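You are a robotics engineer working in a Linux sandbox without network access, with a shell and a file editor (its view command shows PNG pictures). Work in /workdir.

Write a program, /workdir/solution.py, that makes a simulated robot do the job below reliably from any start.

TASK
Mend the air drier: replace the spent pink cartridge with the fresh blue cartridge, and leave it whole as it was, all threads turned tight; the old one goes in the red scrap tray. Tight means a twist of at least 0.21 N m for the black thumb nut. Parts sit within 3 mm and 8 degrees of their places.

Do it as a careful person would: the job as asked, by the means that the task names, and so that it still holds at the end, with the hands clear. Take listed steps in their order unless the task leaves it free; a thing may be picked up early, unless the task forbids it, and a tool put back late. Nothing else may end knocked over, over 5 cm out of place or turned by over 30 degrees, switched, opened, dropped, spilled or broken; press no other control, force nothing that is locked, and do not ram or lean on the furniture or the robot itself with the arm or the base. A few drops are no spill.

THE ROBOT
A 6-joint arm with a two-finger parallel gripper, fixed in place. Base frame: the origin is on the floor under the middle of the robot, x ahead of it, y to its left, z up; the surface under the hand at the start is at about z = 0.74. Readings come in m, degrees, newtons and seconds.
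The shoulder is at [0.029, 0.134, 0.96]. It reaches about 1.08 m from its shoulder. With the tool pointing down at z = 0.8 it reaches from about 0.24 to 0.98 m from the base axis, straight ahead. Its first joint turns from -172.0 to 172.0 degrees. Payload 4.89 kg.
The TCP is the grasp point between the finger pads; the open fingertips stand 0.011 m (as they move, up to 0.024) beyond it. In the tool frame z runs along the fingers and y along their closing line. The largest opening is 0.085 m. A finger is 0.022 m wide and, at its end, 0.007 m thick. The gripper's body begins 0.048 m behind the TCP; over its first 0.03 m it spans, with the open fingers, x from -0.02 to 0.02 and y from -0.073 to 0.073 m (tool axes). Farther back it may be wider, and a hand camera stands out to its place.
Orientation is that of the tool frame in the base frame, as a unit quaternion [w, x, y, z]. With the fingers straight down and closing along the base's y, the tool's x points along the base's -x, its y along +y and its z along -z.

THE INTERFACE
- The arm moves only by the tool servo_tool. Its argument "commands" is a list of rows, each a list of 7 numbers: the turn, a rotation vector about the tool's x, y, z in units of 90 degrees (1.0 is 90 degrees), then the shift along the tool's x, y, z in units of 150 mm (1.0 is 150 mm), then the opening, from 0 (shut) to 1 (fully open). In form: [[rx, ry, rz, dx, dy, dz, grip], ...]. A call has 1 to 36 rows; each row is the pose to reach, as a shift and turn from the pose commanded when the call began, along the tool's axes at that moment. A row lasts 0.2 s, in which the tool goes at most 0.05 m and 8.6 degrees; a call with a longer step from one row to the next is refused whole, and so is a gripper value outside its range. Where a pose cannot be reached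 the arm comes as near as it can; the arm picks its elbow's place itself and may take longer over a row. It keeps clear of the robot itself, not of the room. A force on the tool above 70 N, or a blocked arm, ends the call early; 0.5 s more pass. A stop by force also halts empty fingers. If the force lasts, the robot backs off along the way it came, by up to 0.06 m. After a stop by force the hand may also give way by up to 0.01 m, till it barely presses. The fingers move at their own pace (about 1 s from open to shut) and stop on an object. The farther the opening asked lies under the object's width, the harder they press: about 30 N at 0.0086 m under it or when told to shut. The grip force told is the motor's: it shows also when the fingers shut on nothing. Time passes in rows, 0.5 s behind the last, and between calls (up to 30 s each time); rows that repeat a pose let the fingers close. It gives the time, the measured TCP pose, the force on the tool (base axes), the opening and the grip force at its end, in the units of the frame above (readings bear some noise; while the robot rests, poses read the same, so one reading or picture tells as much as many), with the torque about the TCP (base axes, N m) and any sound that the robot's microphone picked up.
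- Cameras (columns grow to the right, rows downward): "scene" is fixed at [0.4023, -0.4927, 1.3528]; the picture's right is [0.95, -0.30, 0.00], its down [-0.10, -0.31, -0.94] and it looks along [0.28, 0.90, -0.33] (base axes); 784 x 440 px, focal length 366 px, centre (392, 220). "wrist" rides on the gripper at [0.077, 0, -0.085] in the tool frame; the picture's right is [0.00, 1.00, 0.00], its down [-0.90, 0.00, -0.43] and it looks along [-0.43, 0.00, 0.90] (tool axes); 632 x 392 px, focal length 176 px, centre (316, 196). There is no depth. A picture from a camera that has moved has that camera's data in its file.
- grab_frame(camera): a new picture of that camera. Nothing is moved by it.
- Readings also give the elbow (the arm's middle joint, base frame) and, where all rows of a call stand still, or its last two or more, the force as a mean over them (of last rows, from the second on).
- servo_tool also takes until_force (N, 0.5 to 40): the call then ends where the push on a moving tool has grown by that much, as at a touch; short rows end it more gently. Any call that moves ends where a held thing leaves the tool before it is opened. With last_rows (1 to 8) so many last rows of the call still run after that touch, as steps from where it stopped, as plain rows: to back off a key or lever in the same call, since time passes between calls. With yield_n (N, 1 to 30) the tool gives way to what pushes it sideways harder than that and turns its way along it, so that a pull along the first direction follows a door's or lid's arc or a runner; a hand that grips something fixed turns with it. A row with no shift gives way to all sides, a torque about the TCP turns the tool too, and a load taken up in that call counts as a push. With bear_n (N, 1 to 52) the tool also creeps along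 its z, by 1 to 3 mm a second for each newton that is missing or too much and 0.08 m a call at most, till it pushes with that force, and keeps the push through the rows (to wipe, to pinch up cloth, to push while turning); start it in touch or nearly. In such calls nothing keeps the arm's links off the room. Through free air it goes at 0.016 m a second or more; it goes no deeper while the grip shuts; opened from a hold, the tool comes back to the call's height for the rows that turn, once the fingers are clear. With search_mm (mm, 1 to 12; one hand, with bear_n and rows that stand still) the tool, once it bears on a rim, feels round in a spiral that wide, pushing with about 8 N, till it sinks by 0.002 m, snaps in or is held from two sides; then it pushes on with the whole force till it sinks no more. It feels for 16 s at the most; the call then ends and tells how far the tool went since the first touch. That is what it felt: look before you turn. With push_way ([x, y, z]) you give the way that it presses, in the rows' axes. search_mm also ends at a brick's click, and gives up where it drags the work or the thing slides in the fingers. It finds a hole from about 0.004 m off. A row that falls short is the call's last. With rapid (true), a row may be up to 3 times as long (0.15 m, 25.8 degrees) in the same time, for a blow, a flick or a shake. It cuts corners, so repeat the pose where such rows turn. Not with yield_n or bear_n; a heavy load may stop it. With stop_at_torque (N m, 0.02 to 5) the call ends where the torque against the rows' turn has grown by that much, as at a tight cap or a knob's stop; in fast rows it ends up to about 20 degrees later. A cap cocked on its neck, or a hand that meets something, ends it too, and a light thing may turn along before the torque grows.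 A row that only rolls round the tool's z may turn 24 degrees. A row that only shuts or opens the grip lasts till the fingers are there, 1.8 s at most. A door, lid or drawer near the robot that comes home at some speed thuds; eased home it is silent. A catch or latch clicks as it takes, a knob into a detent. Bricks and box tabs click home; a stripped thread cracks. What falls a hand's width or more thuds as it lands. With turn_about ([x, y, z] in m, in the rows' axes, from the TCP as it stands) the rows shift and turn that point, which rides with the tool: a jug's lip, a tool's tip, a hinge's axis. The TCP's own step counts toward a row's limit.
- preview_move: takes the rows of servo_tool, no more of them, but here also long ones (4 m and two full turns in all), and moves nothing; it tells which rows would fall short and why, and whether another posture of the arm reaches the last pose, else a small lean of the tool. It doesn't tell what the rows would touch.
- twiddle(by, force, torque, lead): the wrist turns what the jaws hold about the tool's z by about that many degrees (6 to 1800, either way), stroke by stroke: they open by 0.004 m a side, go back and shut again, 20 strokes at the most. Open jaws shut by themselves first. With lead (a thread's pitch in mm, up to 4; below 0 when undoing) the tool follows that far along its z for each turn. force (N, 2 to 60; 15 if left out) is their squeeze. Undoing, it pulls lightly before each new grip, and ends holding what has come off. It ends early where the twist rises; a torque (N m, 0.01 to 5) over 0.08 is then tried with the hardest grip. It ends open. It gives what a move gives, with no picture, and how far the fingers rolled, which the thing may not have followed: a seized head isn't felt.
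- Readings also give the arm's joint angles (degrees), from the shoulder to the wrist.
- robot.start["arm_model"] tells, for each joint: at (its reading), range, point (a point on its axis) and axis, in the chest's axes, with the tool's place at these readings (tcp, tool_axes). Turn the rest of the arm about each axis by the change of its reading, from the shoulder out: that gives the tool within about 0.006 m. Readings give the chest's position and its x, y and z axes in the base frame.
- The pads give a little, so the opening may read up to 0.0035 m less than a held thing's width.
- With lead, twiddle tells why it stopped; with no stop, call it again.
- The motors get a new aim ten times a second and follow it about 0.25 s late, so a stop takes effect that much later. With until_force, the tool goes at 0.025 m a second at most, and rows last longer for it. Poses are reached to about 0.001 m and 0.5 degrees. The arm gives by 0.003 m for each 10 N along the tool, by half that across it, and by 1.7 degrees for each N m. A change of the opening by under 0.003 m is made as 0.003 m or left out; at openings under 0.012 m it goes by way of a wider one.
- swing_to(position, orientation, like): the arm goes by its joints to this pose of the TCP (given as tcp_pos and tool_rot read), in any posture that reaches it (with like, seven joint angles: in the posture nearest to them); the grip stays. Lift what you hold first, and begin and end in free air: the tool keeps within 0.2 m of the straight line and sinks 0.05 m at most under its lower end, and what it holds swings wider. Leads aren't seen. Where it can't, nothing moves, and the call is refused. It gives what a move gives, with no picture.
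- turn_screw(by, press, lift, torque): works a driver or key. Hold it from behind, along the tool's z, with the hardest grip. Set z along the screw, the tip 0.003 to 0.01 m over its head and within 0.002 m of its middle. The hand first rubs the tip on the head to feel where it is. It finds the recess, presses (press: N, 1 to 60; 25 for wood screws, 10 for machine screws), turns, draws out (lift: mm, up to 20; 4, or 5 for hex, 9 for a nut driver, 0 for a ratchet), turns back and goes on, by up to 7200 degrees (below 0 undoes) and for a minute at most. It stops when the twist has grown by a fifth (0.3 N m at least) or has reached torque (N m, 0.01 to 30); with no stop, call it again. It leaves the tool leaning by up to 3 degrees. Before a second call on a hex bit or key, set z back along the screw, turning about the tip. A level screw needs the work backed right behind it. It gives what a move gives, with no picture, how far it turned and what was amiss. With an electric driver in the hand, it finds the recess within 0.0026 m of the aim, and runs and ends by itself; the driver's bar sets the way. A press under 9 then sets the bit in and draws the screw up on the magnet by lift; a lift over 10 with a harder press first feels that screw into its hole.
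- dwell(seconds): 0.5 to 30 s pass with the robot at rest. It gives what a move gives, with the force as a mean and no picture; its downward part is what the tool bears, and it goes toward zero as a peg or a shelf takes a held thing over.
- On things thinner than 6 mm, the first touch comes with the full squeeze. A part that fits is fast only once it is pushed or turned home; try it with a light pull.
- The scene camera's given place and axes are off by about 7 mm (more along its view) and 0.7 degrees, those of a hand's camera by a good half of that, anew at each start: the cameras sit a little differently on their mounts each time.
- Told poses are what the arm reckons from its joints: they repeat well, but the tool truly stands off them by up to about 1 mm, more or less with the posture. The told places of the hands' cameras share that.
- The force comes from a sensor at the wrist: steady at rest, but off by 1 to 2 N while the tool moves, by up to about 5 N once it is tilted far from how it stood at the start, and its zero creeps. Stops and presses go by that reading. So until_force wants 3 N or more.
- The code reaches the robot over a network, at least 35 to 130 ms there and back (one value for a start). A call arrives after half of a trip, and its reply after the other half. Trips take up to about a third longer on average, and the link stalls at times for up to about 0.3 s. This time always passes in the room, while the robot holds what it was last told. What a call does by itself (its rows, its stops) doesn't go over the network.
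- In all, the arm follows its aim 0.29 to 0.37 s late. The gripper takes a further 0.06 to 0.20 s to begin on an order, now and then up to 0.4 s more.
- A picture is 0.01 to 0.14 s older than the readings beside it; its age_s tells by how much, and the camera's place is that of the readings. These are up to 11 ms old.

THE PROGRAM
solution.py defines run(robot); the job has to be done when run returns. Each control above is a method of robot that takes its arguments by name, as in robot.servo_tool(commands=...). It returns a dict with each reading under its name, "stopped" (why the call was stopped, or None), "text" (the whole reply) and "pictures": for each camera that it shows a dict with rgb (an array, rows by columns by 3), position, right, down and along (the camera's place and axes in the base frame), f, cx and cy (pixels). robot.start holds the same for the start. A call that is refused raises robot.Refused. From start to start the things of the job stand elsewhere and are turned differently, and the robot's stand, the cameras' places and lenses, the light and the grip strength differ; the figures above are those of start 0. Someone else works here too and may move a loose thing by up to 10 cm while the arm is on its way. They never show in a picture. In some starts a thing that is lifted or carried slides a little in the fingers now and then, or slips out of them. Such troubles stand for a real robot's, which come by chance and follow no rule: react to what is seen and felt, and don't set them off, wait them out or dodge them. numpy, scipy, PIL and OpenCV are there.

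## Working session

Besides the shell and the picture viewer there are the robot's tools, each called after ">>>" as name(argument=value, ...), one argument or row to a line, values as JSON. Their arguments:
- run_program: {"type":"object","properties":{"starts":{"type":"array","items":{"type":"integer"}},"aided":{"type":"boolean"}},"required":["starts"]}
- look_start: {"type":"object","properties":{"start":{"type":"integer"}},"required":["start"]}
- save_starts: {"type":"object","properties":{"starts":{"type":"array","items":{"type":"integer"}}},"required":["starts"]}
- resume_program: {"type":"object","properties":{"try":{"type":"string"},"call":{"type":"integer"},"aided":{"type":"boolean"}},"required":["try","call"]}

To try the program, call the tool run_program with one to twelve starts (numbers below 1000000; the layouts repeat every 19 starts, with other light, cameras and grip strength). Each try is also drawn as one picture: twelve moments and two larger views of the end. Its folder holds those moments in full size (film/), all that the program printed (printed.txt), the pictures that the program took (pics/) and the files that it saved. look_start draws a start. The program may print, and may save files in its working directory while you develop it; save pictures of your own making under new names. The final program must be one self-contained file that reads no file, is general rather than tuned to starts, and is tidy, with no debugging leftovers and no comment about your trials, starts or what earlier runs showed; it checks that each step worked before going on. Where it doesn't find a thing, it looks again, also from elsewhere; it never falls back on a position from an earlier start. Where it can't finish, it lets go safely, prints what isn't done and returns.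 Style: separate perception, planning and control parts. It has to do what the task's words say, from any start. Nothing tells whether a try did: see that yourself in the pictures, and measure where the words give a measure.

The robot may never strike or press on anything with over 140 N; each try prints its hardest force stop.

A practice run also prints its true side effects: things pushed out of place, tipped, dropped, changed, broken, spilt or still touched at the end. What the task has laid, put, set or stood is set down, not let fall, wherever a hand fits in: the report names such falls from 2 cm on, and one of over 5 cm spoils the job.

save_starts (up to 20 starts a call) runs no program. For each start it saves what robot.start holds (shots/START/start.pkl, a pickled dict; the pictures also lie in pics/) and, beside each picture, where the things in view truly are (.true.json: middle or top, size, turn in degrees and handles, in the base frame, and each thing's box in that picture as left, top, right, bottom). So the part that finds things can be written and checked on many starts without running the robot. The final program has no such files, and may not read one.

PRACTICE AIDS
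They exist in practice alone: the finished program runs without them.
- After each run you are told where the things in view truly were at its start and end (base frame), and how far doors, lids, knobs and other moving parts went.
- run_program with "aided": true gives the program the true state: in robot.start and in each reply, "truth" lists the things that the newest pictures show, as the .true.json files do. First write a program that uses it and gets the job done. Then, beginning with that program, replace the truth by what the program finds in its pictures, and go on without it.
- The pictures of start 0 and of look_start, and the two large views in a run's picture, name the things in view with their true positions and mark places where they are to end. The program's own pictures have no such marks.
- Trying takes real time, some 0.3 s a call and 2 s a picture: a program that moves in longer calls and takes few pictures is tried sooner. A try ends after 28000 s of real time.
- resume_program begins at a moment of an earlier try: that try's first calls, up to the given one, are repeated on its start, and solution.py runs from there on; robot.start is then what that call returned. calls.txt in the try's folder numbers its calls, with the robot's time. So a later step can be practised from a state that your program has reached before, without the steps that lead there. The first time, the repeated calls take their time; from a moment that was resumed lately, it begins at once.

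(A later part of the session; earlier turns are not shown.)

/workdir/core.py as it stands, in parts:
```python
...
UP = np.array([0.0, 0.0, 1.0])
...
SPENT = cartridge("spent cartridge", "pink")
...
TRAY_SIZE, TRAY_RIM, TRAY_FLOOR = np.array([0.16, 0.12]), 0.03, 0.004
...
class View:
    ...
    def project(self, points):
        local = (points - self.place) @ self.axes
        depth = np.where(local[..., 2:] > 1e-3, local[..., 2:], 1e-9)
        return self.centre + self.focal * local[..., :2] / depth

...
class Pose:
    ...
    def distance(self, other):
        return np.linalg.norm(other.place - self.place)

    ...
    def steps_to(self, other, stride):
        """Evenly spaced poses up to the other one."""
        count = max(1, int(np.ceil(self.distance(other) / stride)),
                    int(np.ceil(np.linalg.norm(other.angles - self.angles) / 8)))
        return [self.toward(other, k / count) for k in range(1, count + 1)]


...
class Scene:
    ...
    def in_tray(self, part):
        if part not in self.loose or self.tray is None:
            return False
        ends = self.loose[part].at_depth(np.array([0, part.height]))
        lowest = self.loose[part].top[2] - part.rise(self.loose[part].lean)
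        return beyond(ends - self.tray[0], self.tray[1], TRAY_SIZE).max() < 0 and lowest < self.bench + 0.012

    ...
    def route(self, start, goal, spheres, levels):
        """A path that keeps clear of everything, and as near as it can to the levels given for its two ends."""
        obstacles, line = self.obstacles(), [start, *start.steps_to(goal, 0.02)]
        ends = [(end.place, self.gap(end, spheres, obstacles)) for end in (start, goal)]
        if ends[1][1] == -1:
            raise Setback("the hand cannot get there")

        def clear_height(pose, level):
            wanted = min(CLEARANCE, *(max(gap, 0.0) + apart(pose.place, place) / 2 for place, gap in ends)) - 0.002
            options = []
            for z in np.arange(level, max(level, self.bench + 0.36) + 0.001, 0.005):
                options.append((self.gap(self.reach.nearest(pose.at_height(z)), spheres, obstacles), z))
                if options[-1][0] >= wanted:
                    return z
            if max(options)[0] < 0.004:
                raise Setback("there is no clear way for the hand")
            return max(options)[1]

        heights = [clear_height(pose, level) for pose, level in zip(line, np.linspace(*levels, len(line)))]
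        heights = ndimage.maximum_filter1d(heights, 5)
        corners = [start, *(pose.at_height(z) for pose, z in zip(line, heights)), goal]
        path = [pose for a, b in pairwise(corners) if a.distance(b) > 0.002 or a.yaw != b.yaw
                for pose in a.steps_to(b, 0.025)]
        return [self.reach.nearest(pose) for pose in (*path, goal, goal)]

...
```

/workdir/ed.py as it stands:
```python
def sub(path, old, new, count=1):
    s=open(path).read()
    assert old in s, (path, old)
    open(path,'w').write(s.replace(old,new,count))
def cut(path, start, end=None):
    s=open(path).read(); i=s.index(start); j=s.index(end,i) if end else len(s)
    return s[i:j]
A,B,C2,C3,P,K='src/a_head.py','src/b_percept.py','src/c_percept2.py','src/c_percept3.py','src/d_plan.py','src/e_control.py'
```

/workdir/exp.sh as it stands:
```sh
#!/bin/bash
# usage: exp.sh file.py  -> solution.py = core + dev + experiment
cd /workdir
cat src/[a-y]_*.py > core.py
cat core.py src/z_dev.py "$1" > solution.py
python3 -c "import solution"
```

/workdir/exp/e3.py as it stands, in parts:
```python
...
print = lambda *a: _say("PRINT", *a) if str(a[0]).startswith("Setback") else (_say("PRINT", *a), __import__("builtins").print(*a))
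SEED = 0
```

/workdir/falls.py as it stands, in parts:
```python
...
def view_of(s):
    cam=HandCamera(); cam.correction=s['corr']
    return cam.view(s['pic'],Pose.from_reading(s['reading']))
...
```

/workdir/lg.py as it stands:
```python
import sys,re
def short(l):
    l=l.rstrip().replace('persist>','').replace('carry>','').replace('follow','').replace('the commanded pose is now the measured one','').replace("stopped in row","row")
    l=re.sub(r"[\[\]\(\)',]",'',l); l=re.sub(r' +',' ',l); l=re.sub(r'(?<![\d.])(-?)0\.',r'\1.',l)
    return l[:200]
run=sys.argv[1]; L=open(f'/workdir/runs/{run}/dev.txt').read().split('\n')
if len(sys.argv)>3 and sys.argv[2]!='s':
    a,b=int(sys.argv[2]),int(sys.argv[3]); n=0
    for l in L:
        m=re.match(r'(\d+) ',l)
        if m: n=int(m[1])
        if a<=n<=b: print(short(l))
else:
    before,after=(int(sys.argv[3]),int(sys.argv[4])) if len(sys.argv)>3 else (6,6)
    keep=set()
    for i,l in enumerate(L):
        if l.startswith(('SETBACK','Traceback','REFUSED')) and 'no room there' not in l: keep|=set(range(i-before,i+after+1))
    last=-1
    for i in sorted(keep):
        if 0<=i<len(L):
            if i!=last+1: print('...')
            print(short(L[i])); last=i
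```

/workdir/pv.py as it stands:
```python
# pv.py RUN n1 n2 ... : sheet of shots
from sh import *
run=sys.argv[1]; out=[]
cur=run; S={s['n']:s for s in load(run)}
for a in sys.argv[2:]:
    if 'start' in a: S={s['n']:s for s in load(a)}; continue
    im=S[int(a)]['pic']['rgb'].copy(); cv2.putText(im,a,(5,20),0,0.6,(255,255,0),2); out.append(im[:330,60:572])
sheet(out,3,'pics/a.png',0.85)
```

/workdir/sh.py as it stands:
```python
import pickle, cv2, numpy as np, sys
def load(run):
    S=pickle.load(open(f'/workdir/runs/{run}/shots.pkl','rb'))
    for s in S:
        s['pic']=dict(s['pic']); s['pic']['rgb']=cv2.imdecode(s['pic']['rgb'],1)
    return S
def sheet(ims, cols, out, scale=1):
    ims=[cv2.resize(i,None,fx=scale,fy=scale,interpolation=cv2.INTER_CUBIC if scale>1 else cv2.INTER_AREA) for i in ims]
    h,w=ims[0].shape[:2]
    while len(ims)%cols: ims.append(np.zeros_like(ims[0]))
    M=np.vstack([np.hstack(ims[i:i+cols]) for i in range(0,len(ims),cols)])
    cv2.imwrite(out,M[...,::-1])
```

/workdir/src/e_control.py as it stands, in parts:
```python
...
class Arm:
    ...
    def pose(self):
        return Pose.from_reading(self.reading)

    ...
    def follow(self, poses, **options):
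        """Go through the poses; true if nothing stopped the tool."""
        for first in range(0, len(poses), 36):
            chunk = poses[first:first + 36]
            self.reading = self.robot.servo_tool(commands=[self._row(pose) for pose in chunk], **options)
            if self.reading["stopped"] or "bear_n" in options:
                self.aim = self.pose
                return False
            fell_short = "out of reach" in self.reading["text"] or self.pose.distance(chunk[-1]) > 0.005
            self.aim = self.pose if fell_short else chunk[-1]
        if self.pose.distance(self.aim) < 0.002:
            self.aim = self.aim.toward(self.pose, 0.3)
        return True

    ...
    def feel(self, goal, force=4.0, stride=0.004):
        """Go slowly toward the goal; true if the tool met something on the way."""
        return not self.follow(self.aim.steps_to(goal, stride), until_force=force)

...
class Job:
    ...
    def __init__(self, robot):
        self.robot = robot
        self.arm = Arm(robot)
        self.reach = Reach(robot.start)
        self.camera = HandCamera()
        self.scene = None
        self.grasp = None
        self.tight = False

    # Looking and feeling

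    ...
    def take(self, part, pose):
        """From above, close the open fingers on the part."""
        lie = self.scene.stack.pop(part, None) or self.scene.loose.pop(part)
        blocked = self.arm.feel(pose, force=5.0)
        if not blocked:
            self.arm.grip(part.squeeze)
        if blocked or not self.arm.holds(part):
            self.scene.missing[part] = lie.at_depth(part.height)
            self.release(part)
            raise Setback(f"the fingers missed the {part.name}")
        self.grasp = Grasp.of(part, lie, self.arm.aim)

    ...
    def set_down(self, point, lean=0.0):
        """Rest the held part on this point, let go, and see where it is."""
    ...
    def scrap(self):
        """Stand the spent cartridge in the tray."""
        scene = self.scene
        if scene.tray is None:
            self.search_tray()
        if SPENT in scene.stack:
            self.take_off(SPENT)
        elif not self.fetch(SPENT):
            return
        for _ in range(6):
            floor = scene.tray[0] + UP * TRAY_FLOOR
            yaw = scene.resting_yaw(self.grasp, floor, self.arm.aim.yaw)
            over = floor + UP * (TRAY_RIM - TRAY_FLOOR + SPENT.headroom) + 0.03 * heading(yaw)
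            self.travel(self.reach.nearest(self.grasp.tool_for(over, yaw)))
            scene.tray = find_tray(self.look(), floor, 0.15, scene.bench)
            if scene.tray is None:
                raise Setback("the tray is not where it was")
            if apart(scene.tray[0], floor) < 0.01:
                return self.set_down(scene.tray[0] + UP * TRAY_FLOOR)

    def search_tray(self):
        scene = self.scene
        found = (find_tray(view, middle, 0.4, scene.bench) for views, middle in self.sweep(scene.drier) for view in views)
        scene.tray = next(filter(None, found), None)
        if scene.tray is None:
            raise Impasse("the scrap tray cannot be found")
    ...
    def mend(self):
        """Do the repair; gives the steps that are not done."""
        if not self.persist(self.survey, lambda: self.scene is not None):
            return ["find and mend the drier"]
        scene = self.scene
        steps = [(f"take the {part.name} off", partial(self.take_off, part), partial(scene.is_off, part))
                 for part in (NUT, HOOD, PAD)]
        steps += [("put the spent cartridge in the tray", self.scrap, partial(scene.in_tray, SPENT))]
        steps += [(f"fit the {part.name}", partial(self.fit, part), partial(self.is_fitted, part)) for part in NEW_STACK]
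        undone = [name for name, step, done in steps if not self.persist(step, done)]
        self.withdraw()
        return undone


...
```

>>> run_program(
  starts=[1,2,3,5],
  aided=true,
)

```text
start 1: the program ran to its end; ended at 1072 s after 361 calls; force stops 0; side effects: none; picture: runs/017_start1/film.png
truly, at the start (base frame, m): red bowl seal middle [0.798, -0.218, 0.77], turned -135.0 degrees; felt pad middle [0.798, -0.218, 0.781], turned -135.0 degrees; fresh blue cartridge middle [0.698, -0.264, 0.782], turned -25.0 degrees; felt pad middle [0.798, -0.218, 0.874], turned -135.0 degrees; clear drier hood middle [0.798, -0.218, 0.828], turned -135.0 degrees; black thumb nut middle [0.798, -0.218, 0.895], turned -135.0 degrees; spent pink cartridge middle [0.798, -0.218, 0.828], turned -135.0 degrees; drier scrap top [0.607, -0.437, 0.744], turned -132.0 degrees; red scrap tray middle [0.607, -0.437, 0.755], turned -132.0 degrees
truly, at the end (base frame, m): red bowl seal middle [0.798, -0.218, 0.77], turned -135.0 degrees; felt pad middle [0.798, -0.218, 0.781], turned -135.0 degrees; fresh blue cartridge middle [0.698, -0.264, 0.782], turned -25.0 degrees; felt pad middle [0.548, -0.258, 0.744], turned -121.0 degrees; clear drier hood middle [0.678, -0.118, 0.797], turned -135.0 degrees; black thumb nut middle [0.828, -0.043, 0.75], turned 86.0 degrees; spent pink cartridge middle [0.605, -0.438, 0.786], turned -135.0 degrees; drier scrap top [0.607, -0.437, 0.744], turned -132.0 degrees; leaflet middle [1.013, -0.332, 0.873], turned -149.0 degrees

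start 2: the program ran to its end; ended at 1151 s after 394 calls; force stops 0; side effects: none; picture: runs/017_start2/film.png
truly, at the start (base frame, m): red bowl seal middle [0.618, 0.41, 0.77], turned -90.0 degrees; fresh blue cartridge middle [0.582, 0.551, 0.782], turned 160.0 degrees; clear drier hood middle [0.618, 0.41, 0.828], turned -90.0 degrees; black thumb nut middle [0.618, 0.41, 0.895], turned -90.0 degrees; spent pink cartridge middle [0.618, 0.41, 0.828], turned -90.0 degrees; drier scrap top [0.638, 0.12, 0.744], turned -87.0 degrees
truly, at the end (base frame, m): red bowl seal middle [0.618, 0.41, 0.77], turned -90.0 degrees; felt pad middle [0.618, 0.41, 0.781], turned -90.0 degrees; fresh blue cartridge middle [0.582, 0.551, 0.782], turned 160.0 degrees; felt pad middle [0.703, 0.295, 0.744], turned 2.0 degrees; clear drier hood middle [0.508, 0.269, 0.797], turned -90.0 degrees; black thumb nut middle [0.467, 0.415, 0.75], turned 169.0 degrees; spent pink cartridge middle [0.638, 0.122, 0.786], turned -90.0 degrees; drier scrap top [0.638, 0.12, 0.744], turned -87.0 degrees; red scrap tray middle [0.638, 0.12, 0.755], turned -87.0 degrees; leaflet middle [0.876, 0.355, 0.873], turned -83.0 degrees

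start 3: the program ran to its end; ended at 1061 s after 364 calls; force stops 0; side effects: none; picture: runs/017_start3/film.png
truly, at the start (base frame, m): red bowl seal middle [0.868, -0.288, 0.77], turned -135.0 degrees; fresh blue cartridge middle [0.794, -0.395, 0.782], turned -114.0 degrees; clear drier hood middle [0.868, -0.288, 0.828], turned -135.0 degrees; black thumb nut middle [0.868, -0.288, 0.895], turned -135.0 degrees; spent pink cartridge middle [0.868, -0.288, 0.828], turned -135.0 degrees; drier scrap top [0.677, -0.508, 0.744], turned -132.0 degrees
truly, at the end (base frame, m): red bowl seal middle [0.867, -0.289, 0.77], turned -135.0 degrees; felt pad middle [0.868, -0.288, 0.781], turned -135.0 degrees; fresh blue cartridge middle [0.792, -0.396, 0.782], turned -113.0 degrees; felt pad middle [0.708, -0.272, 0.744], turned 97.0 degrees; clear drier hood middle [0.884, -0.119, 0.797], turned -135.0 degrees; spent pink cartridge middle [0.675, -0.508, 0.786], turned -135.0 degrees; drier scrap top [0.677, -0.508, 0.744], turned -132.0 degrees; red scrap tray middle [0.677, -0.508, 0.755], turned -132.0 degrees; leaflet middle [1.057, -0.47, 0.873], turned -147.0 degrees

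start 5: the program ran to its end; ended at 403 s after 190 calls; force stops 0; side effects: drier nut is still touched; picture: runs/017_start5/film.png
truly, at the start (base frame, m): red bowl seal middle [0.324, 0.762, 0.77], turned -45.0 degrees; fresh blue cartridge middle [0.109, 0.945, 0.782], turned 123.0 degrees; clear drier hood middle [0.324, 0.762, 0.828], turned -45.0 degrees; black thumb nut middle [0.324, 0.762, 0.895], turned -45.0 degrees; spent pink cartridge middle [0.324, 0.762, 0.828], turned -45.0 degrees; drier scrap top [0.543, 0.571, 0.744], turned -42.0 degrees
truly, at the end (base frame, m): fresh blue cartridge middle [0.109, 0.945, 0.782], turned 123.0 degrees; clear drier hood middle [0.324, 0.762, 0.828], turned -45.0 degrees; black thumb nut middle [0.153, 0.776, 0.787], turned -120.0 degrees; spent pink cartridge middle [0.324, 0.762, 0.828], turned -45.0 degrees; drier scrap top [0.543, 0.571, 0.744], turned -42.0 degrees; leaflet middle [0.436, 0.931, 0.873], turned -57.0 degrees; red scrap tray middle [0.543, 0.571, 0.755], turned -42.0 degrees
```

```bash
cd /workdir && python3 drops.py '017_*'
```

```text
017_start1
  39 DROP nut r58 h61 nut(r60 z37 t0):e2/5 
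  81 DROP nut r58 h58 nut(r56 z37 t0):e2/9 
  144 DROP pad r60 h50 pad(r59 z31 t0):e2/6 
  182 DROP pad r49 h49 pad(r50 z31 t0):e2/6 
  223 DROP nut r48 h48 nut(r48 z37 t0):e2/7 
  282 DROP pad r58 h49 pad(r59 z31 t0):e3/4 
  324 DROP nut r43 h48 nut(r43 z37 t0):e2/2
017_start2
  39 DROP nut r56 h61 nut(r56 z37 t0):e2/6 
  86 DROP nut r52 h67 nut(r73 z9 t180):e1/176 nut(r148 z15 t90):e2/89 
  174 DROP pad r51 h50 pad(r51 z31 t0):e2/4 
  215 DROP pad r52 h49 pad(r53 z31 t0):e2/9 
  256 DROP nut r43 h51 nut(r43 z37 t0):e2/4 
  315 DROP pad r54 h48 pad(r53 z31 t0):e2/7 
  357 DROP nut r52 h49 nut(r53 z37 t0):e1/5
017_start3
  39 DROP nut r59 h57 nut(r61 z38 t0):e2/3 
  81 DROP nut r60 h56 nut(r551 z16 t90):NONE [Stuck: thumb nut cannot be found.] pad(r123 z4 t0):e2/4 
  173 DROP pad r52 h49 pad(r53 z32 t0):e2/3 [fingers missed felt pad] pad(r53 z32 t0):e2/8 pad(r53 z32 t0):e2/9 pad(r53 z32 t0):e2/7 pad(r134 z4 t0):e1/1 pad(r105 z4 t0):e1/3 
  333 DROP pad r51 h48 pad(r50 z32 t0):e1/7
017_start5
ut(r207 z10 t180):e1/177 nut(r171 z16 t90):e2/90
```

```bash
cd /workdir && python3 lg.py 017_start5 20 80 | grep -v PIC; tail -8 runs/017_start5/dev.txt | cut -c1-250; python3 lg.py 017_start3 81 125 | grep -E "T |FOUND|DROP|SETB"
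```

```text
20 t=108.2 _mend>take_off>unscrew>twiddle .3231 .7624 .9135 210.9 .7 -.2 F -.05 .2 .27 w .0472 .0 fingers rolled: -870.0 | strokes: 6
 T nut .324 .762 .898 0
21 t=173.6 _mend>take_off>unscrew>twiddle .3233 .7625 .9165 210.7 .4 .2 F -.59 -.05 -.05 w .0472 .1 fingers rolled: -720.0 | strokes: 5
 T nut .324 .762 .9 0
22 t=234.9 _mend>take_off>unscrew>twiddle .3229 .7624 .9242 210.7 -.3 .2 F -.1 -.3 -.3 w .0313 34.9 fingers rolled: -720.0 | strokes: 5 | stopped: it has come off its thread and is still held
 T nut .324 .762 .907 1
23 t=236.4 take_off>unscrew>lift> .3227 .7623 .9451 210.7 -.3 .2 F -.3 -.5 -.6 w .0313 34.5
 T nut .324 .762 .928 1
25 t=241.3 park>set_down>travel> .1533 .7774 .7868 210.7 .2 -.1 F .16 -.5 .19 w .0313 35.2
 T nut .154 .777 .771 1
26 t=243.5 park>set_down>lower>feel> .1529 .777 .7658 210.7 .2 -.1 F -.4 -.8 .8 w .0313 34.7 row 8: TOUCH
 T nut .154 .777 .75 1
27 t=245.2 park>set_down>release>grip> .1529 .7771 .7658 210.7 .2 -.1 F -.1 -.68 .58 w .0533 .1
 T nut .154 .777 .75 0
28 t=247.2 set_down>release>lift> .1534 .7769 .8149 210.7 .2 -.1 F -.5 -.2 -.7 w .0533 .0
 T pad .324 .762 .781 0
31 t=249.0 _mend>_drop_on_block>fetch>grip> .1533 .7769 .8148 210.7 .2 -.1 F -.41 -.08 -.51 w .059 .0
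32 t=255.3 _drop_on_block>fetch>travel> .153 .777 .8149 73.5 . -.3 F -.18 -.29 .09 w .059 .1
34 t=258.9 _drop_on_block>fetch>take>feel> .153 .7776 .7654 73.5 . -.3 F .3 -.6 1.0 w .059 .2
35 t=260.6 _drop_on_block>fetch>take>grip> .1529 .7775 .7653 73.5 .1 -.2 F -.06 -.76 .39 w .0313 34.5
 T nut .154 .778 .75 0
36 t=262.1 _drop_on_block>fetch>lift> .1531 .7775 .7863 73.5 .1 -.2 F .2 -.5 -.5 w .0313 34.9
 T nut .154 .778 .771 0
37 t=265.1 _mend>_drop_on_block>travel> .2336 .7666 .8993 35.1 .4 .2 F -.5 -.6 .4 w .0 24.1 row 10: the held thing left the tool; 
 T nut .149 .65 .752 179
38 t=267.0 check_hold>release>grip> .2339 .7665 .8991 35.1 .4 .1 F -.37 -.55 .26 w .0529 .0
 T nut .149 .65 .75 180
39 t=269.1 check_hold>release>lift> .2338 .7665 .9483 35.1 .4 .1 F .0 -.8 -.3 w .0529 .0
SETBACK the thumb nut has left the fingers
40 t=270.8 _recover>recover>grip> .2338 .7665 .9483 35.1 .4 .1 F -.06 -.63 -.18 w .0853 .0
41 t=275.0 sweep>study>travel> .1949 .8307 1.069 -72.4 -.1 .1 F -.26 -.99 .29 w .0853 .1
43 t=278.0 sweep>study>travel> .1248 .7716 1.0697 -2.7 . -.1 F -.18 -.1 .22 w .0853 .0
45 t=281.1 sweep>study>travel> .1917 .6668 1.0696 67.3 -. .2 F -.38 -.32 .4 w .0853 .0
47 t=290.8 search_bench>study>travel> .1064 .6722 .9333 -29.5 -.1 -. F -.22 -.35 .49 w .0853 .0
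49 t=294.9 search_bench>study>travel> .1319 .6053 .9328 70.7 .1 -.1 F -.29 -.15 .24 w .0853 .0
 T pad .324 .762 .874 0
51 t=298.8 search_bench>study>travel> .1936 .6416 .9329 170.4 -. .2 F -.66 -.52 .32 w .0853 .0
FOUND thumb nut array.148 .65 .749 177
54 t=304.3 step>fetch>grip> .1935 .6415 .9329 170.4 -. .2 F -.81 -.57 .3 w .0583 .1
55 t=306.1 step>fetch>rescue>grip> .1935 .6415 .9329 170.4 -. .2 F -.82 -.57 .35 w .0526 .0
56 t=310.6 fetch>rescue>travel> .1449 .6421 .8355 70.9 44.9 .1 F .17 -.18 .74 w .0526 .1
57 t=315.0 fetch>rescue>take>feel> .1454 .642 .7655 70.2 44.9 .1 F .7 -.1 .6 w .0526 .0
58 t=316.7 fetch>rescue>take>grip> .1453 .642 .7655 70.2 44.9 .1 F .84 -.36 .67 w .032 34.9
59 t=318.4 fetch>rescue>lift> .1452 .642 .796 70.2 44.9 .1 F .4 .0 -.6 w .032 34.8
 T nut .149 .649 .781 180
61 t=323.2 park>set_down>travel> .1383 .7869 .7842 148.2 -47.6 -.4 F 1.72 -.63 1.34 w .032 34.5
 T nut .153 .779 .778 87
62 t=325.4 park>set_down>lower>feel> .139 .7863 .7632 148.4 -47.6 -.2 F 1.4 -.9 2.7 w .032 35.1 row 8: TOUCH
 T nut .153 .778 .757 87
63 t=327.2 park>set_down>release>grip> .139 .7863 .7632 148.4 -47.6 -.2 F 1.34 -.44 1.8 w .0529 .1
 T nut .153 .775 .756 90
64 t=329.1 set_down>release>lift> .1388 .7863 .8124 148.4 -47.6 -.2 F 1.6 -.5 1.2 w .0529 .1
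65 t=330.8 _recover>recover>grip> .1388 .7863 .8124 148.4 -47.6 -.2 F 1.54 -.56 .84 w .0853 .1
66 t=337.6 sweep>study>travel> .0463 .8313 1.0686 -26.1 .2 -.2 F .3 -.17 .54 w .0853 .1
68 t=341.5 sweep>study>travel> .1137 .6788 1.0695 73.7 -.1 .1 F .15 .33 .28 w .0853 .0
70 t=345.4 sweep>study>travel> .2522 .7714 1.0703 174. -.2 -. F -.26 -.11 .59 w .0853 .1
72 t=358.7 search_bench>study>travel> .1052 .7998 .9438 -26.5 .2 -.2 F .11 -.28 .71 w .0853 .1
74 t=362.6 search_bench>study>travel> .1363 .7262 .9444 73.3 -. -.3 F -.09 -.26 .05 w .0853 .2
76 t=366.5 search_bench>study>travel> .2034 .7697 .9443 173. -. .2 F .1 .0 .3 w .0853 .1
FOUND thumb nut array.152 .776 .755 90
79 t=371.4 step>fetch>grip> .2033 .7697 .9444 173.5 -. .2 F -.28 -.41 .52 w .0583 .0
80 t=372.8 step>fetch>rescue>grip> .2033 .7697 .9444 173.5 -. .2 F -.31 -.44 .58 w .0526 .0
136 _mend>persist>park>refresh>look PIC wrist
REFUSED park>set_down>travel>carry>follow servo_tool row 2 steps farther than a row can; nothing moved
PRINT Setback: row 2 steps farther than a row can; nothing moved.
137 _mend>persist>park>refresh>look PIC wrist
REFUSED park>set_down>travel>carry>follow servo_tool row 2 steps farther than a row can; nothing moved
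PRINT Setback: row 2 steps farther than a row can; nothing moved.
PRINT The drier is mended.
drier [0.32321901 0.76245376 0.7396791 ] corr [-0.092683    2.99736861 -5.07736012 -0.32865636  0.01038365  0.28401841] cpu 31.752576739
 T nut .956 -.148 .756 90
DROP thumb nut .014 .058 .056
 T nut 1.207 .148 .756 90
```

```bash
cd /workdir && python3 lg.py 017_start5 80 90 | head -30
```

```text
80 t=372.8 step>fetch>rescue>grip> .2033 .7697 .9444 173.5 -. .2 F -.31 -.44 .58 w .0526 .0
81 t=375.7 fetch>rescue>travel> .1616 .7707 .8365 150.2 34.9 -.4 F -1.0 -.84 -.14 w .0526 .1
82 t=380.1 fetch>rescue>take>feel> .1619 .7704 .7667 150.2 34.9 -.4 F -1.6 -.8 .9 w .0526 .0
83 t=381.8 fetch>rescue>take>grip> .1619 .7704 .7667 150.2 34.9 -.4 F -1.4 -.77 .76 w .0313 34.9
 T nut .153 .776 .756 90
84 t=383.5 fetch>rescue>lift> .1619 .7703 .7976 150.2 34.9 -.4 F -1.1 -.8 -.3 w .0313 34.9
 T nut .153 .776 .787 90
85 fetch>rescue>park>refresh>look PIC wrist
REFUSED park>set_down>travel> servo_tool row 2 steps farther than a row can; nothing moved
PRINT Setback: row 2 steps farther than a row can; nothing moved.
86 _drop_on_block>park>refresh>look PIC wrist
REFUSED park>set_down>travel> servo_tool row 2 steps farther than a row can; nothing moved
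PRINT Setback: row 2 steps farther than a row can; nothing moved.
87 _drop_on_block>park>refresh>look PIC wrist
REFUSED park>set_down>travel> servo_tool row 2 steps farther than a row can; nothing moved
PRINT Setback: row 2 steps farther than a row can; nothing moved.
88 _drop_on_block>park>refresh>look PIC wrist
REFUSED park>set_down>travel> servo_tool row 2 steps farther than a row can; nothing moved
PRINT Setback: row 2 steps farther than a row can; nothing moved.
89 _drop_on_block>park>refresh>look PIC wrist
REFUSED park>set_down>travel> servo_tool row 2 steps farther than a row can; nothing moved
PRINT Setback: row 2 steps farther than a row can; nothing moved.
90 _drop_on_block>park>refresh>look PIC wrist
REFUSED park>set_down>travel> servo_tool row 2 steps farther than a row can; nothing moved
PRINT Setback: row 2 steps farther than a row can; nothing moved.
```

```bash
cd /workdir && python3 - <<'E'
from ed import *
sub(P,"if a.distance(b) > 0.002 or a.yaw != b.yaw","if a.distance(b) > 0.002 or any(a.angles != b.angles)")
sub(K,'''        for first in range(0, len(poses), 36):''','''        poses = [step for a, b in pairwise([self.aim, *poses]) for step in a.steps_to(b, 0.045)]
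        for first in range(0, len(poses), 36):''')
E
python3 lg.py 017_start3 186 310 | grep -v -E "PIC|study|PRINT|>grip> .* .0$" | cut -c1-150
```

```text
 T pad .868 -.289 .781 0
FOUND felt pad array .858 -.337 .773 3
194 t=672.4 step>fetch>grip> .8522 -.3697 .933 78.7 . -.2 F .42 -.01 .03 w .0704 .1
196 t=679.6 fetch>rescue>travel> .8576 -.3381 .8617 -61.9 -5.1 -.2 F .72 .32 -.57 w .0639 .1
197 t=684.1 fetch>rescue>take>feel> .8578 -.3381 .795 -61.9 -5. -.3 F .7 .2 .4 w .0644 .2 row 18: TOUCH
198 t=685.1 rescue>take>release>grip> .8578 -.3382 .7951 -61.9 -5. -.2 F .6 .16 .39 w .0644 .1
199 t=686.8 take>release>lift> .8575 -.3383 .8345 -61.9 -5.1 -.2 F .1 .0 -1.5 w .0644 .0
SETBACK the fingers missed the felt pad
200 t=690.0 recover>feel_seat>travel> .8683 -.2875 .9485 -28.6 -. .1 F .86 -.15 -.25 w .0644 .0
201 t=691.9 recover>feel_seat>feel_top>grip> .8683 -.2875 .9484 -28.6 -. .1 F .95 -.28 -.15 w .0163 .1
202 t=695.9 recover>feel_seat>feel_top>feel> .8692 -.2872 .8983 -28.6 -. .1 F .3 .6 -.3 w .0163 .0
203 t=697.4 recover>feel_seat>feel_top>move> .8692 -.2874 .9491 -28.6 -. .1 F .5 .3 -.6 w .0163 .1
204 t=699.4 _recover>recover>grip> .8692 -.2874 .9489 -28.6 -. .1 F .4 .18 -.49 w .0851 .2
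 T pad .868 -.289 .781 0
FOUND felt pad array .858 -.337 .772 8
218 t=727.0 step>fetch>grip> .8751 -.3623 .9348 128.3 -. . F .4 .43 .03 w .0704 .1
219 t=728.7 step>fetch>rescue>grip> .8751 -.3623 .9348 128.3 -. . F .41 .44 .0 w .0644 .1
220 t=735.0 fetch>rescue>travel> .8583 -.3386 .8592 -61.8 -4.8 -.1 F .51 -.14 -.7 w .0644 .0
221 t=739.4 fetch>rescue>take>feel> .8589 -.3382 .7933 -61.8 -4.8 -.2 F .4 -.2 -.8 w .0644 .0 row 18: TOUCH
 T blue .793 -.396 .782 0
222 t=740.4 rescue>take>release>grip> .859 -.3382 .7937 -61.8 -4.8 -.2 F .57 -.26 -.76 w .0644 .1
223 t=742.1 take>release>lift> .8584 -.3388 .8336 -61.8 -5.2 .1 F .6 .0 -.9 w .0644 .1
SETBACK the fingers missed the felt pad
224 t=745.3 recover>feel_seat>travel> .8688 -.2875 .9493 -28.5 .1 .3 F .37 -.21 -.59 w .0644 .1
226 t=751.0 recover>feel_seat>feel_top>feel> .8688 -.2873 .8982 -28.5 .1 .1 F -.2 .1 -.3 w .0161 .0
227 t=752.4 recover>feel_seat>feel_top>move> .8691 -.2875 .9488 -28.5 .1 .1 F .6 -.1 -.2 w .0161 .1
 T pad .868 -.289 .781 0
FOUND felt pad array .858 -.337 .772 9
244 t=790.7 fetch>rescue>travel> .8581 -.3388 .8588 -61.7 -4.9 -. F .65 -.18 -.64 w .0639 .0
245 t=795.0 fetch>rescue>take>feel> .8577 -.3385 .7942 -61.7 -5.1 . F -.4 -.6 -.2 w .0639 .0 row 18: TOUCH
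 T blue .792 -.396 .782 0
247 t=797.6 take>release>lift> .8579 -.3385 .8337 -61.7 -5.1 . F .3 .2 -.5 w .0639 .0
SETBACK the fingers missed the felt pad
248 t=800.9 recover>feel_seat>travel> .8689 -.2865 .9488 -28.7 .1 . F .33 -.36 -.37 w .0639 .1
250 t=806.8 recover>feel_seat>feel_top>feel> .8694 -.2867 .8979 -28.7 . . F -.3 .4 -.3 w .0161 .0
251 t=808.2 recover>feel_seat>feel_top>move> .869 -.2871 .9482 -28.7 . . F .5 .1 -1.1 w .0161 .0
252 t=810.2 _recover>recover>grip> .869 -.287 .9481 -28.7 . . F .64 -.08 -1.09 w .0849 .1
 T pad .868 -.289 .781 0
FOUND felt pad array .858 -.337 .772 7
268 t=844.8 fetch>rescue>travel> .8577 -.339 .8607 -61.7 -9.8 -.1 F .49 -.25 -.79 w .0639 .0
269 t=849.0 fetch>rescue>take>feel> .8586 -.3385 .7902 -61.7 -9.8 -.1 F .3 -.1 .0 w .0639 .1
270 t=851.0 fetch>rescue>take>grip> .8588 -.3387 .7924 -61.7 -9.7 .4 F .84 .02 2.17 w .0361 5.8
 T seal .867 -.289 .77 0 pad .858 -.339 .773 0
271 t=852.7 fetch>rescue>lift> .8586 -.3388 .8202 -61.7 -9.8 .1 F .4 .1 -.7 w .0375 2.4
 T pad .857 -.339 .801 0
273 t=856.9 park>set_down>travel> .7151 -.2704 .7829 -61.8 -7.9 -. F .0 -.1 -.8 w .0363 .1 row 17: the held thing left the tool; 
 T pad .735 -.281 .744 0
274 t=858.4 check_hold>release>grip> .715 -.2704 .7828 -61.8 -7.9 -. F .26 -.34 -.55 w .0644 .1
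275 t=860.0 check_hold>release>lift> .7148 -.2701 .8225 -61.8 -7.9 -. F .4 -.2 -.3 w .0644 .0
SETBACK the felt pad has left the fingers
 T pad .868 -.289 .781 0
FOUND felt pad array .735 -.28 .745 1
291 t=900.6 _drop_on_block>fetch>travel> .7353 -.2795 .8044 -32.8 .1 .1 F .75 -.16 -.43 w .0704 .0
293 t=903.5 _drop_on_block>fetch>take>feel> .7357 -.2797 .765 -32.8 .1 .1 F .7 -.4 -.6 w .0704 .0
294 t=905.2 _drop_on_block>fetch>take>grip> .7356 -.2798 .766 -32.8 .1 .1 F .35 -.33 .22 w .0375 2.7
 T pad .735 -.281 .745 0
295 t=906.6 _drop_on_block>fetch>lift> .7356 -.2798 .7845 -32.8 .1 .1 F .9 -.3 -.6 w .0375 2.8
 T pad .734 -.28 .763 0
296 t=908.5 _mend>_drop_on_block>travel> .7864 -.3054 .8895 -60. .4 .1 F .4 .0 -.9 w .0363 .1 row 7: the held thing left the tool; 
 T pad .764 -.295 .744 0
297 t=910.0 check_hold>release>grip> .7867 -.3055 .8893 -60. .4 .1 F -.29 .05 -.75 w .0644 .2
298 t=911.6 check_hold>release>lift> .7863 -.3054 .9288 -60. .4 .1 F .2 .4 -1.0 w .0644 .1
SETBACK the felt pad has left the fingers
299 t=913.0 _recover>recover>grip> .7863 -.3054 .9288 -60. .4 .1 F .3 .1 -.94 w .0851 .1
 T pad .868 -.289 .781 0
```

```bash
cd /workdir && python3 - <<'E'
from ed import *
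sub(K,"blocked = self.arm.feel(pose, force=5.0)\n","blocked = self.arm.feel(pose, force=5.0) and self.arm.pose.distance(pose) > 0.004\n")
sub(K,"        self.tight = False\n\n    # Looking","        self.scrapped = self.tight = False\n\n    # Looking")
sub(K,'''                return self.set_down(scene.tray[0] + UP * TRAY_FLOOR)
''','''                self.set_down(scene.tray[0] + UP * TRAY_FLOOR)
                self.scrapped = True
                return

    def is_scrapped(self):
        return self.scrapped and self.scene.in_tray(SPENT)
''')
sub(K,'''        """Stand the spent cartridge in the tray."""
        scene = self.scene
''','''        """Stand the spent cartridge in the tray; one that has merely fallen into it is set down anew."""
        scene, self.scrapped = self.scene, False
''')
sub(K,"self.scrap, partial(scene.in_tray, SPENT))","self.scrap, self.is_scrapped)")
E
for d in runs/016_*; do echo -n "$d "; grep -o "('blue', ([^)]*), [0-9]*)" $d/dev.txt | tail -1 | tr '\n' ' ';  grep -o "('pink', ([^)]*), [0-9]*)" $d/dev.txt | tail -1; done; python3 pv.py 015_start5 105 107 109 016_start4 112 114 116; python3 - <<'E'
import sys; sys.path.insert(0,'/workdir')
from falls import *
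ims=[]
for run,ns,c in (('015_start5',(105,107,109,83,85,87),(.206,.806,.761)),('016_start4',(112,114,116),(.822,-.527,.761))):
    S={s['n']:s for s in load(run)}
    for n in ns:
        s=S[n]; u,w=view_of(s).project(np.array(c)).astype(int); R=45
        ims.append(cv2.copyMakeBorder(s['pic']['rgb'],R,R,R,R,0)[w:w+2*R,u:u+2*R])
sheet(ims,5,'/workdir/pics/a.png',3)
E
```

```text
runs/016_start0 ('blue', (0.668, 0.411, 0.828), 0) ('pink', (0.389, 0.014, 0.021), 90)
runs/016_start1 ('blue', (0.798, -0.218, 0.828), 0) ('pink', (0.609, -0.438, 0.786), 0)
runs/016_start2 ('blue', (0.618, 0.41, 0.828), 0) ('pink', (0.638, 0.122, 0.786), 0)
runs/016_start3 ('blue', (0.868, -0.289, 0.828), 180) ('pink', (0.679, -0.508, 0.786), 0)
runs/016_start4 ('blue', (0.833, -0.254, 0.828), 0) ('pink', (0.822, -0.527, 0.761), 90)
runs/016_start5 ('blue', (0.324, 0.763, 0.828), 0) ('pink', (0.543, 0.569, 0.786), 0)
runs/016_start6 ('blue', (0.726, -0.218, 0.828), 0) ('pink', (0.535, -0.435, 0.786), 0)
runs/016_start7 ('blue', (0.833, -0.324, 0.828), 0) ('pink', (0.64, -0.544, 0.786), 0)
runs/016_start8 ('blue', (0.75, 0.222, 0.021), 90) ('pink', (0.534, -0.508, 0.786), 0)
runs/016_start9 ('blue', (0.762, -0.253, 0.828), 0) ('pink', (0.566, -0.469, 0.786), 180)
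```

View /workdir/pics/a.png

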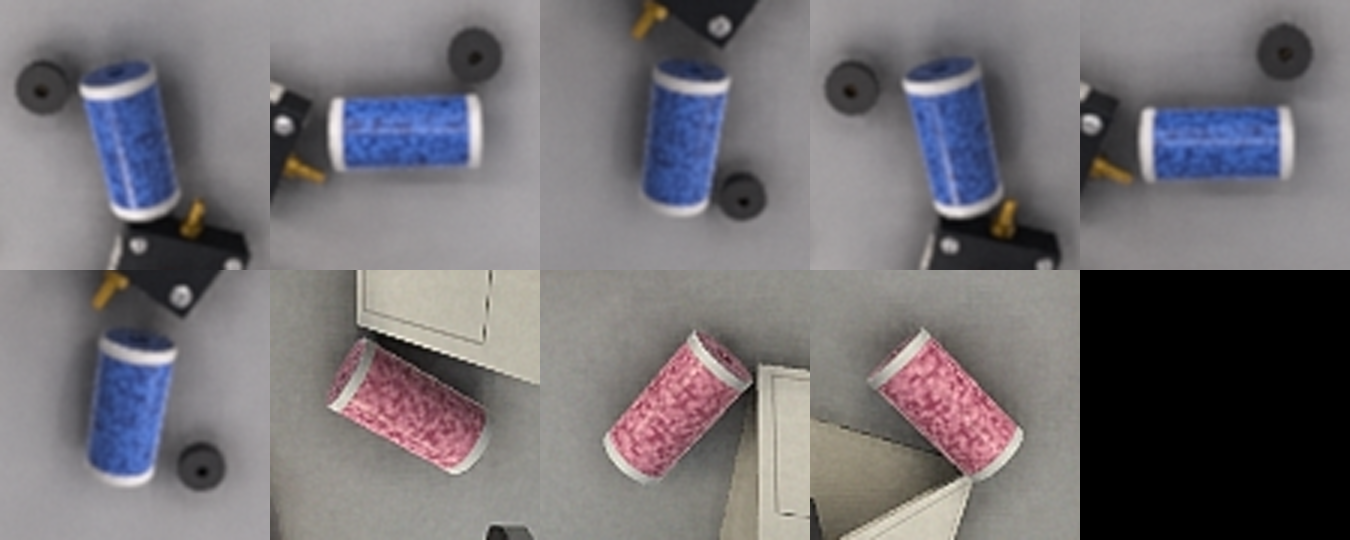

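```bash
cd /workdir && sed -i 's/^SEED = 0/SEED = 1/' exp/e3.py && ./exp.sh exp/e3.py
```

```text
(no output)
```

>>> run_program(
  starts=[10,11,12,13,14,15,16,17,18],
  aided=true,
)

```text
start 10: the program ran to its end; ended at 575 s after 145 calls; force stops 0; side effects: none; picture: runs/018_start10/film.png
truly, at the start (base frame, m): red bowl seal middle [0.762, -0.395, 0.77], turned -135.0 degrees; fresh blue cartridge middle [0.912, -0.206, 0.782], turned 22.0 degrees; clear drier hood middle [0.762, -0.395, 0.828], turned -135.0 degrees; black thumb nut middle [0.762, -0.395, 0.895], turned -135.0 degrees; spent pink cartridge middle [0.762, -0.395, 0.828], turned -135.0 degrees; drier scrap top [0.571, -0.614, 0.744], turned -132.0 degrees
truly, at the end (base frame, m): red bowl seal middle [0.762, -0.395, 0.77], turned -135.0 degrees; felt pad middle [0.762, -0.395, 0.781], turned -135.0 degrees; fresh blue cartridge middle [1.024, -0.329, 0.761], turned -2.0 degrees; felt pad middle [0.792, -0.225, 0.744], turned -139.0 degrees; clear drier hood middle [0.602, -0.415, 0.797], turned -137.0 degrees; black thumb nut middle [0.66, -0.228, 0.753], turned -77.0 degrees; spent pink cartridge middle [0.571, -0.614, 0.786], turned -136.0 degrees; drier scrap top [0.571, -0.614, 0.744], turned -132.0 degrees
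Stuck: the hand cannot get at the fallen fresh cartridge.
Stuck: the drier is not ready for the felt pad.
Stuck: the drier is not ready for the hood.
Stuck: the drier is not ready for the thumb nut.
Not done: fit the fresh cartridge; fit the felt pad; fit the hood; fit the thumb nut.

start 11: the program ran to its end; ended at 894 s after 385 calls; force stops 0; side effects: none; picture: runs/018_start11/film.png
truly, at the start (base frame, m): red bowl seal middle [0.833, -0.253, 0.77], turned -135.0 degrees; fresh blue cartridge middle [0.809, -0.067, 0.782], turned 40.0 degrees; clear drier hood middle [0.833, -0.253, 0.828], turned -135.0 degrees; black thumb nut middle [0.833, -0.253, 0.895], turned -135.0 degrees; spent pink cartridge middle [0.833, -0.253, 0.828], turned -135.0 degrees; drier scrap top [0.642, -0.472, 0.744], turned -132.0 degrees
truly, at the end (base frame, m): red bowl seal middle [0.833, -0.253, 0.77], turned -135.0 degrees; felt pad middle [0.833, -0.253, 0.781], turned -135.0 degrees; fresh blue cartridge middle [0.553, -0.308, 0.782], turned 51.0 degrees; felt pad middle [0.8, -0.189, 0.744], turned -128.0 degrees; clear drier hood middle [0.798, -0.393, 0.797], turned -135.0 degrees; black thumb nut middle [0.701, -0.272, 0.75], turned 24.0 degrees; spent pink cartridge middle [0.645, -0.473, 0.786], turned -135.0 degrees; drier scrap top [0.642, -0.472, 0.744], turned -132.0 degrees
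Stuck: the drier is not ready for the felt pad.
Stuck: the drier is not ready for the hood.
Stuck: the drier is not ready for the thumb nut.
Not done: fit the fresh cartridge; fit the felt pad; fit the hood; fit the thumb nut.

start 12: the program ran to its end; ended at 1410 s after 412 calls; force stops 0; side effects: none; picture: runs/018_start12/film.png
truly, at the start (base frame, m): red bowl seal middle [0.833, -0.253, 0.77], turned -135.0 degrees; fresh blue cartridge middle [0.967, -0.246, 0.782], turned 142.0 degrees; clear drier hood middle [0.833, -0.253, 0.828], turned -135.0 degrees; black thumb nut middle [0.833, -0.253, 0.895], turned -135.0 degrees; spent pink cartridge middle [0.833, -0.253, 0.828], turned -135.0 degrees; drier scrap top [0.642, -0.472, 0.744], turned -132.0 degrees
truly, at the end (base frame, m): red bowl seal middle [0.834, -0.253, 0.77], turned -135.0 degrees; fresh blue cartridge middle [0.833, -0.253, 0.828], turned 11.0 degrees; clear drier hood middle [0.833, -0.253, 0.828], turned -165.0 degrees; black thumb nut middle [0.833, -0.253, 0.895], turned -26.0 degrees; spent pink cartridge middle [0.641, -0.472, 0.786], turned -131.0 degrees; drier scrap top [0.642, -0.472, 0.744], turned -132.0 degrees
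The drier is mended.

start 13: the program ran to its end; ended at 1066 s after 311 calls; force stops 0; side effects: none; picture: runs/018_start13/film.png
truly, at the start (base frame, m): red bowl seal middle [0.762, -0.182, 0.77], turned -135.0 degrees; fresh blue cartridge middle [0.949, 0.05, 0.782], turned 134.0 degrees; clear drier hood middle [0.762, -0.182, 0.828], turned -135.0 degrees; black thumb nut middle [0.762, -0.182, 0.895], turned -135.0 degrees; spent pink cartridge middle [0.762, -0.182, 0.828], turned -135.0 degrees; drier scrap top [0.571, -0.402, 0.744], turned -132.0 degrees; red scrap tray middle [0.571, -0.402, 0.755], turned -132.0 degrees
truly, at the end (base frame, m): red bowl seal middle [0.762, -0.182, 0.77], turned -135.0 degrees; fresh blue cartridge middle [0.763, -0.182, 0.828], turned 110.0 degrees; clear drier hood middle [0.763, -0.183, 0.828], turned -172.0 degrees; black thumb nut middle [0.762, -0.182, 0.895], turned -5.0 degrees; spent pink cartridge middle [0.57, -0.402, 0.786], turned 49.0 degrees; drier scrap top [0.568, -0.403, 0.744], turned -132.0 degrees
The drier is mended.

start 14: the program ran to its end; ended at 976 s after 324 calls; force stops 0; side effects: drier nut on the floor; picture: runs/018_start14/film.png
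truly, at the start (base frame, m): red bowl seal middle [0.798, -0.218, 0.77], turned -135.0 degrees; fresh blue cartridge middle [0.925, -0.216, 0.782], turned 43.0 degrees; clear drier hood middle [0.798, -0.218, 0.828], turned -135.0 degrees; black thumb nut middle [0.798, -0.218, 0.895], turned -135.0 degrees; spent pink cartridge middle [0.798, -0.218, 0.828], turned -135.0 degrees; drier scrap top [0.607, -0.437, 0.744], turned -132.0 degrees
truly, at the end (base frame, m): red bowl seal middle [0.798, -0.218, 0.77], turned -135.0 degrees; fresh blue cartridge middle [0.797, -0.218, 0.828], turned 57.0 degrees; clear drier hood middle [0.798, -0.217, 0.829], turned -165.0 degrees; spent pink cartridge middle [0.607, -0.438, 0.786], turned -131.0 degrees; drier scrap top [0.607, -0.437, 0.744], turned -132.0 degrees
Stuck: the thumb nut cannot be found.
Not done: fit the thumb nut.

start 15: the program ran to its end; ended at 1132 s after 338 calls; force stops 0; side effects: none; picture: runs/018_start15/film.png
truly, at the start (base frame, m): red bowl seal middle [0.727, -0.218, 0.77], turned -135.0 degrees; felt pad middle [0.727, -0.218, 0.781], turned -135.0 degrees; fresh blue cartridge middle [0.833, -0.084, 0.782], turned -91.0 degrees; felt pad middle [0.727, -0.218, 0.874], turned -135.0 degrees; clear drier hood middle [0.727, -0.218, 0.828], turned -135.0 degrees; black thumb nut middle [0.727, -0.218, 0.895], turned -135.0 degrees; spent pink cartridge middle [0.727, -0.218, 0.828], turned -135.0 degrees; drier scrap top [0.536, -0.437, 0.744], turned -132.0 degrees
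truly, at the end (base frame, m): red bowl seal middle [0.727, -0.218, 0.77], turned -135.0 degrees; fresh blue cartridge middle [0.727, -0.218, 0.828], turned -94.0 degrees; clear drier hood middle [0.727, -0.218, 0.828], turned -123.0 degrees; black thumb nut middle [0.727, -0.218, 0.895], turned -173.0 degrees; spent pink cartridge middle [0.536, -0.438, 0.786], turned -132.0 degrees; drier scrap top [0.536, -0.437, 0.744], turned -132.0 degrees
The drier is mended.

start 16: the program ran to its end; ended at 1656 s after 531 calls; force stops 0; side effects: none; picture: runs/018_start16/film.png
truly, at the start (base frame, m): red bowl seal middle [0.833, -0.253, 0.77], turned -135.0 degrees; fresh blue cartridge middle [0.956, -0.247, 0.782], turned 86.0 degrees; clear drier hood middle [0.833, -0.253, 0.828], turned -135.0 degrees; black thumb nut middle [0.833, -0.253, 0.895], turned -135.0 degrees; spent pink cartridge middle [0.833, -0.253, 0.828], turned -135.0 degrees; drier scrap top [0.642, -0.472, 0.744], turned -132.0 degrees
truly, at the end (base frame, m): red bowl seal middle [0.833, -0.253, 0.77], turned -135.0 degrees; fresh blue cartridge middle [0.834, -0.253, 0.828], turned -98.0 degrees; clear drier hood middle [0.834, -0.254, 0.828], turned -156.0 degrees; black thumb nut middle [0.833, -0.253, 0.895], turned 67.0 degrees; spent pink cartridge middle [0.64, -0.473, 0.786], turned -126.0 degrees; drier scrap top [0.642, -0.472, 0.744], turned -132.0 degrees
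The drier is mended.

start 17: the program ran to its end; ended at 1428 s after 432 calls; force stops 0; side effects: drier bowl was dropped, not set down; drier spent was dropped, not set down; picture: runs/018_start17/film.png
truly, at the start (base frame, m): red bowl seal middle [0.768, 0.41, 0.77], turned -90.0 degrees; felt pad middle [0.768, 0.41, 0.781], turned -90.0 degrees; fresh blue cartridge middle [0.8, 0.256, 0.782], turned 73.0 degrees; clear drier hood middle [0.768, 0.41, 0.828], turned -90.0 degrees; black thumb nut middle [0.768, 0.41, 0.895], turned -90.0 degrees; spent pink cartridge middle [0.768, 0.41, 0.828], turned -90.0 degrees; drier scrap top [0.788, 0.12, 0.744], turned -87.0 degrees; red scrap tray middle [0.788, 0.12, 0.755], turned -87.0 degrees
truly, at the end (base frame, m): red bowl seal middle [0.768, 0.41, 0.77], turned -90.0 degrees; fresh blue cartridge middle [0.768, 0.41, 0.828], turned -44.0 degrees; clear drier hood middle [0.769, 0.411, 0.828], turned -160.0 degrees; black thumb nut middle [0.768, 0.41, 0.895], turned 178.0 degrees; spent pink cartridge middle [0.788, 0.122, 0.786], turned -90.0 degrees; drier scrap top [0.788, 0.12, 0.744], turned -87.0 degrees
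The drier is mended.

start 18: the program ran to its end; ended at 1326 s after 398 calls; force stops 0; side effects: none; picture: runs/018_start18/film.png
truly, at the start (base frame, m): red bowl seal middle [0.762, -0.183, 0.77], turned -135.0 degrees; fresh blue cartridge middle [0.713, 0.006, 0.782], turned -178.0 degrees; clear drier hood middle [0.762, -0.183, 0.828], turned -135.0 degrees; black thumb nut middle [0.762, -0.183, 0.895], turned -135.0 degrees; spent pink cartridge middle [0.762, -0.183, 0.828], turned -135.0 degrees; drier scrap top [0.571, -0.402, 0.744], turned -132.0 degrees; red scrap tray middle [0.571, -0.402, 0.755], turned -132.0 degrees
truly, at the end (base frame, m): red bowl seal middle [0.762, -0.183, 0.77], turned -135.0 degrees; fresh blue cartridge middle [0.762, -0.182, 0.828], turned 137.0 degrees; clear drier hood middle [0.763, -0.183, 0.828], turned -127.0 degrees; black thumb nut middle [0.762, -0.183, 0.895], turned 13.0 degrees; spent pink cartridge middle [0.571, -0.402, 0.786], turned -126.0 degrees; drier scrap top [0.571, -0.402, 0.744], turned -132.0 degrees
The drier is mended.
```

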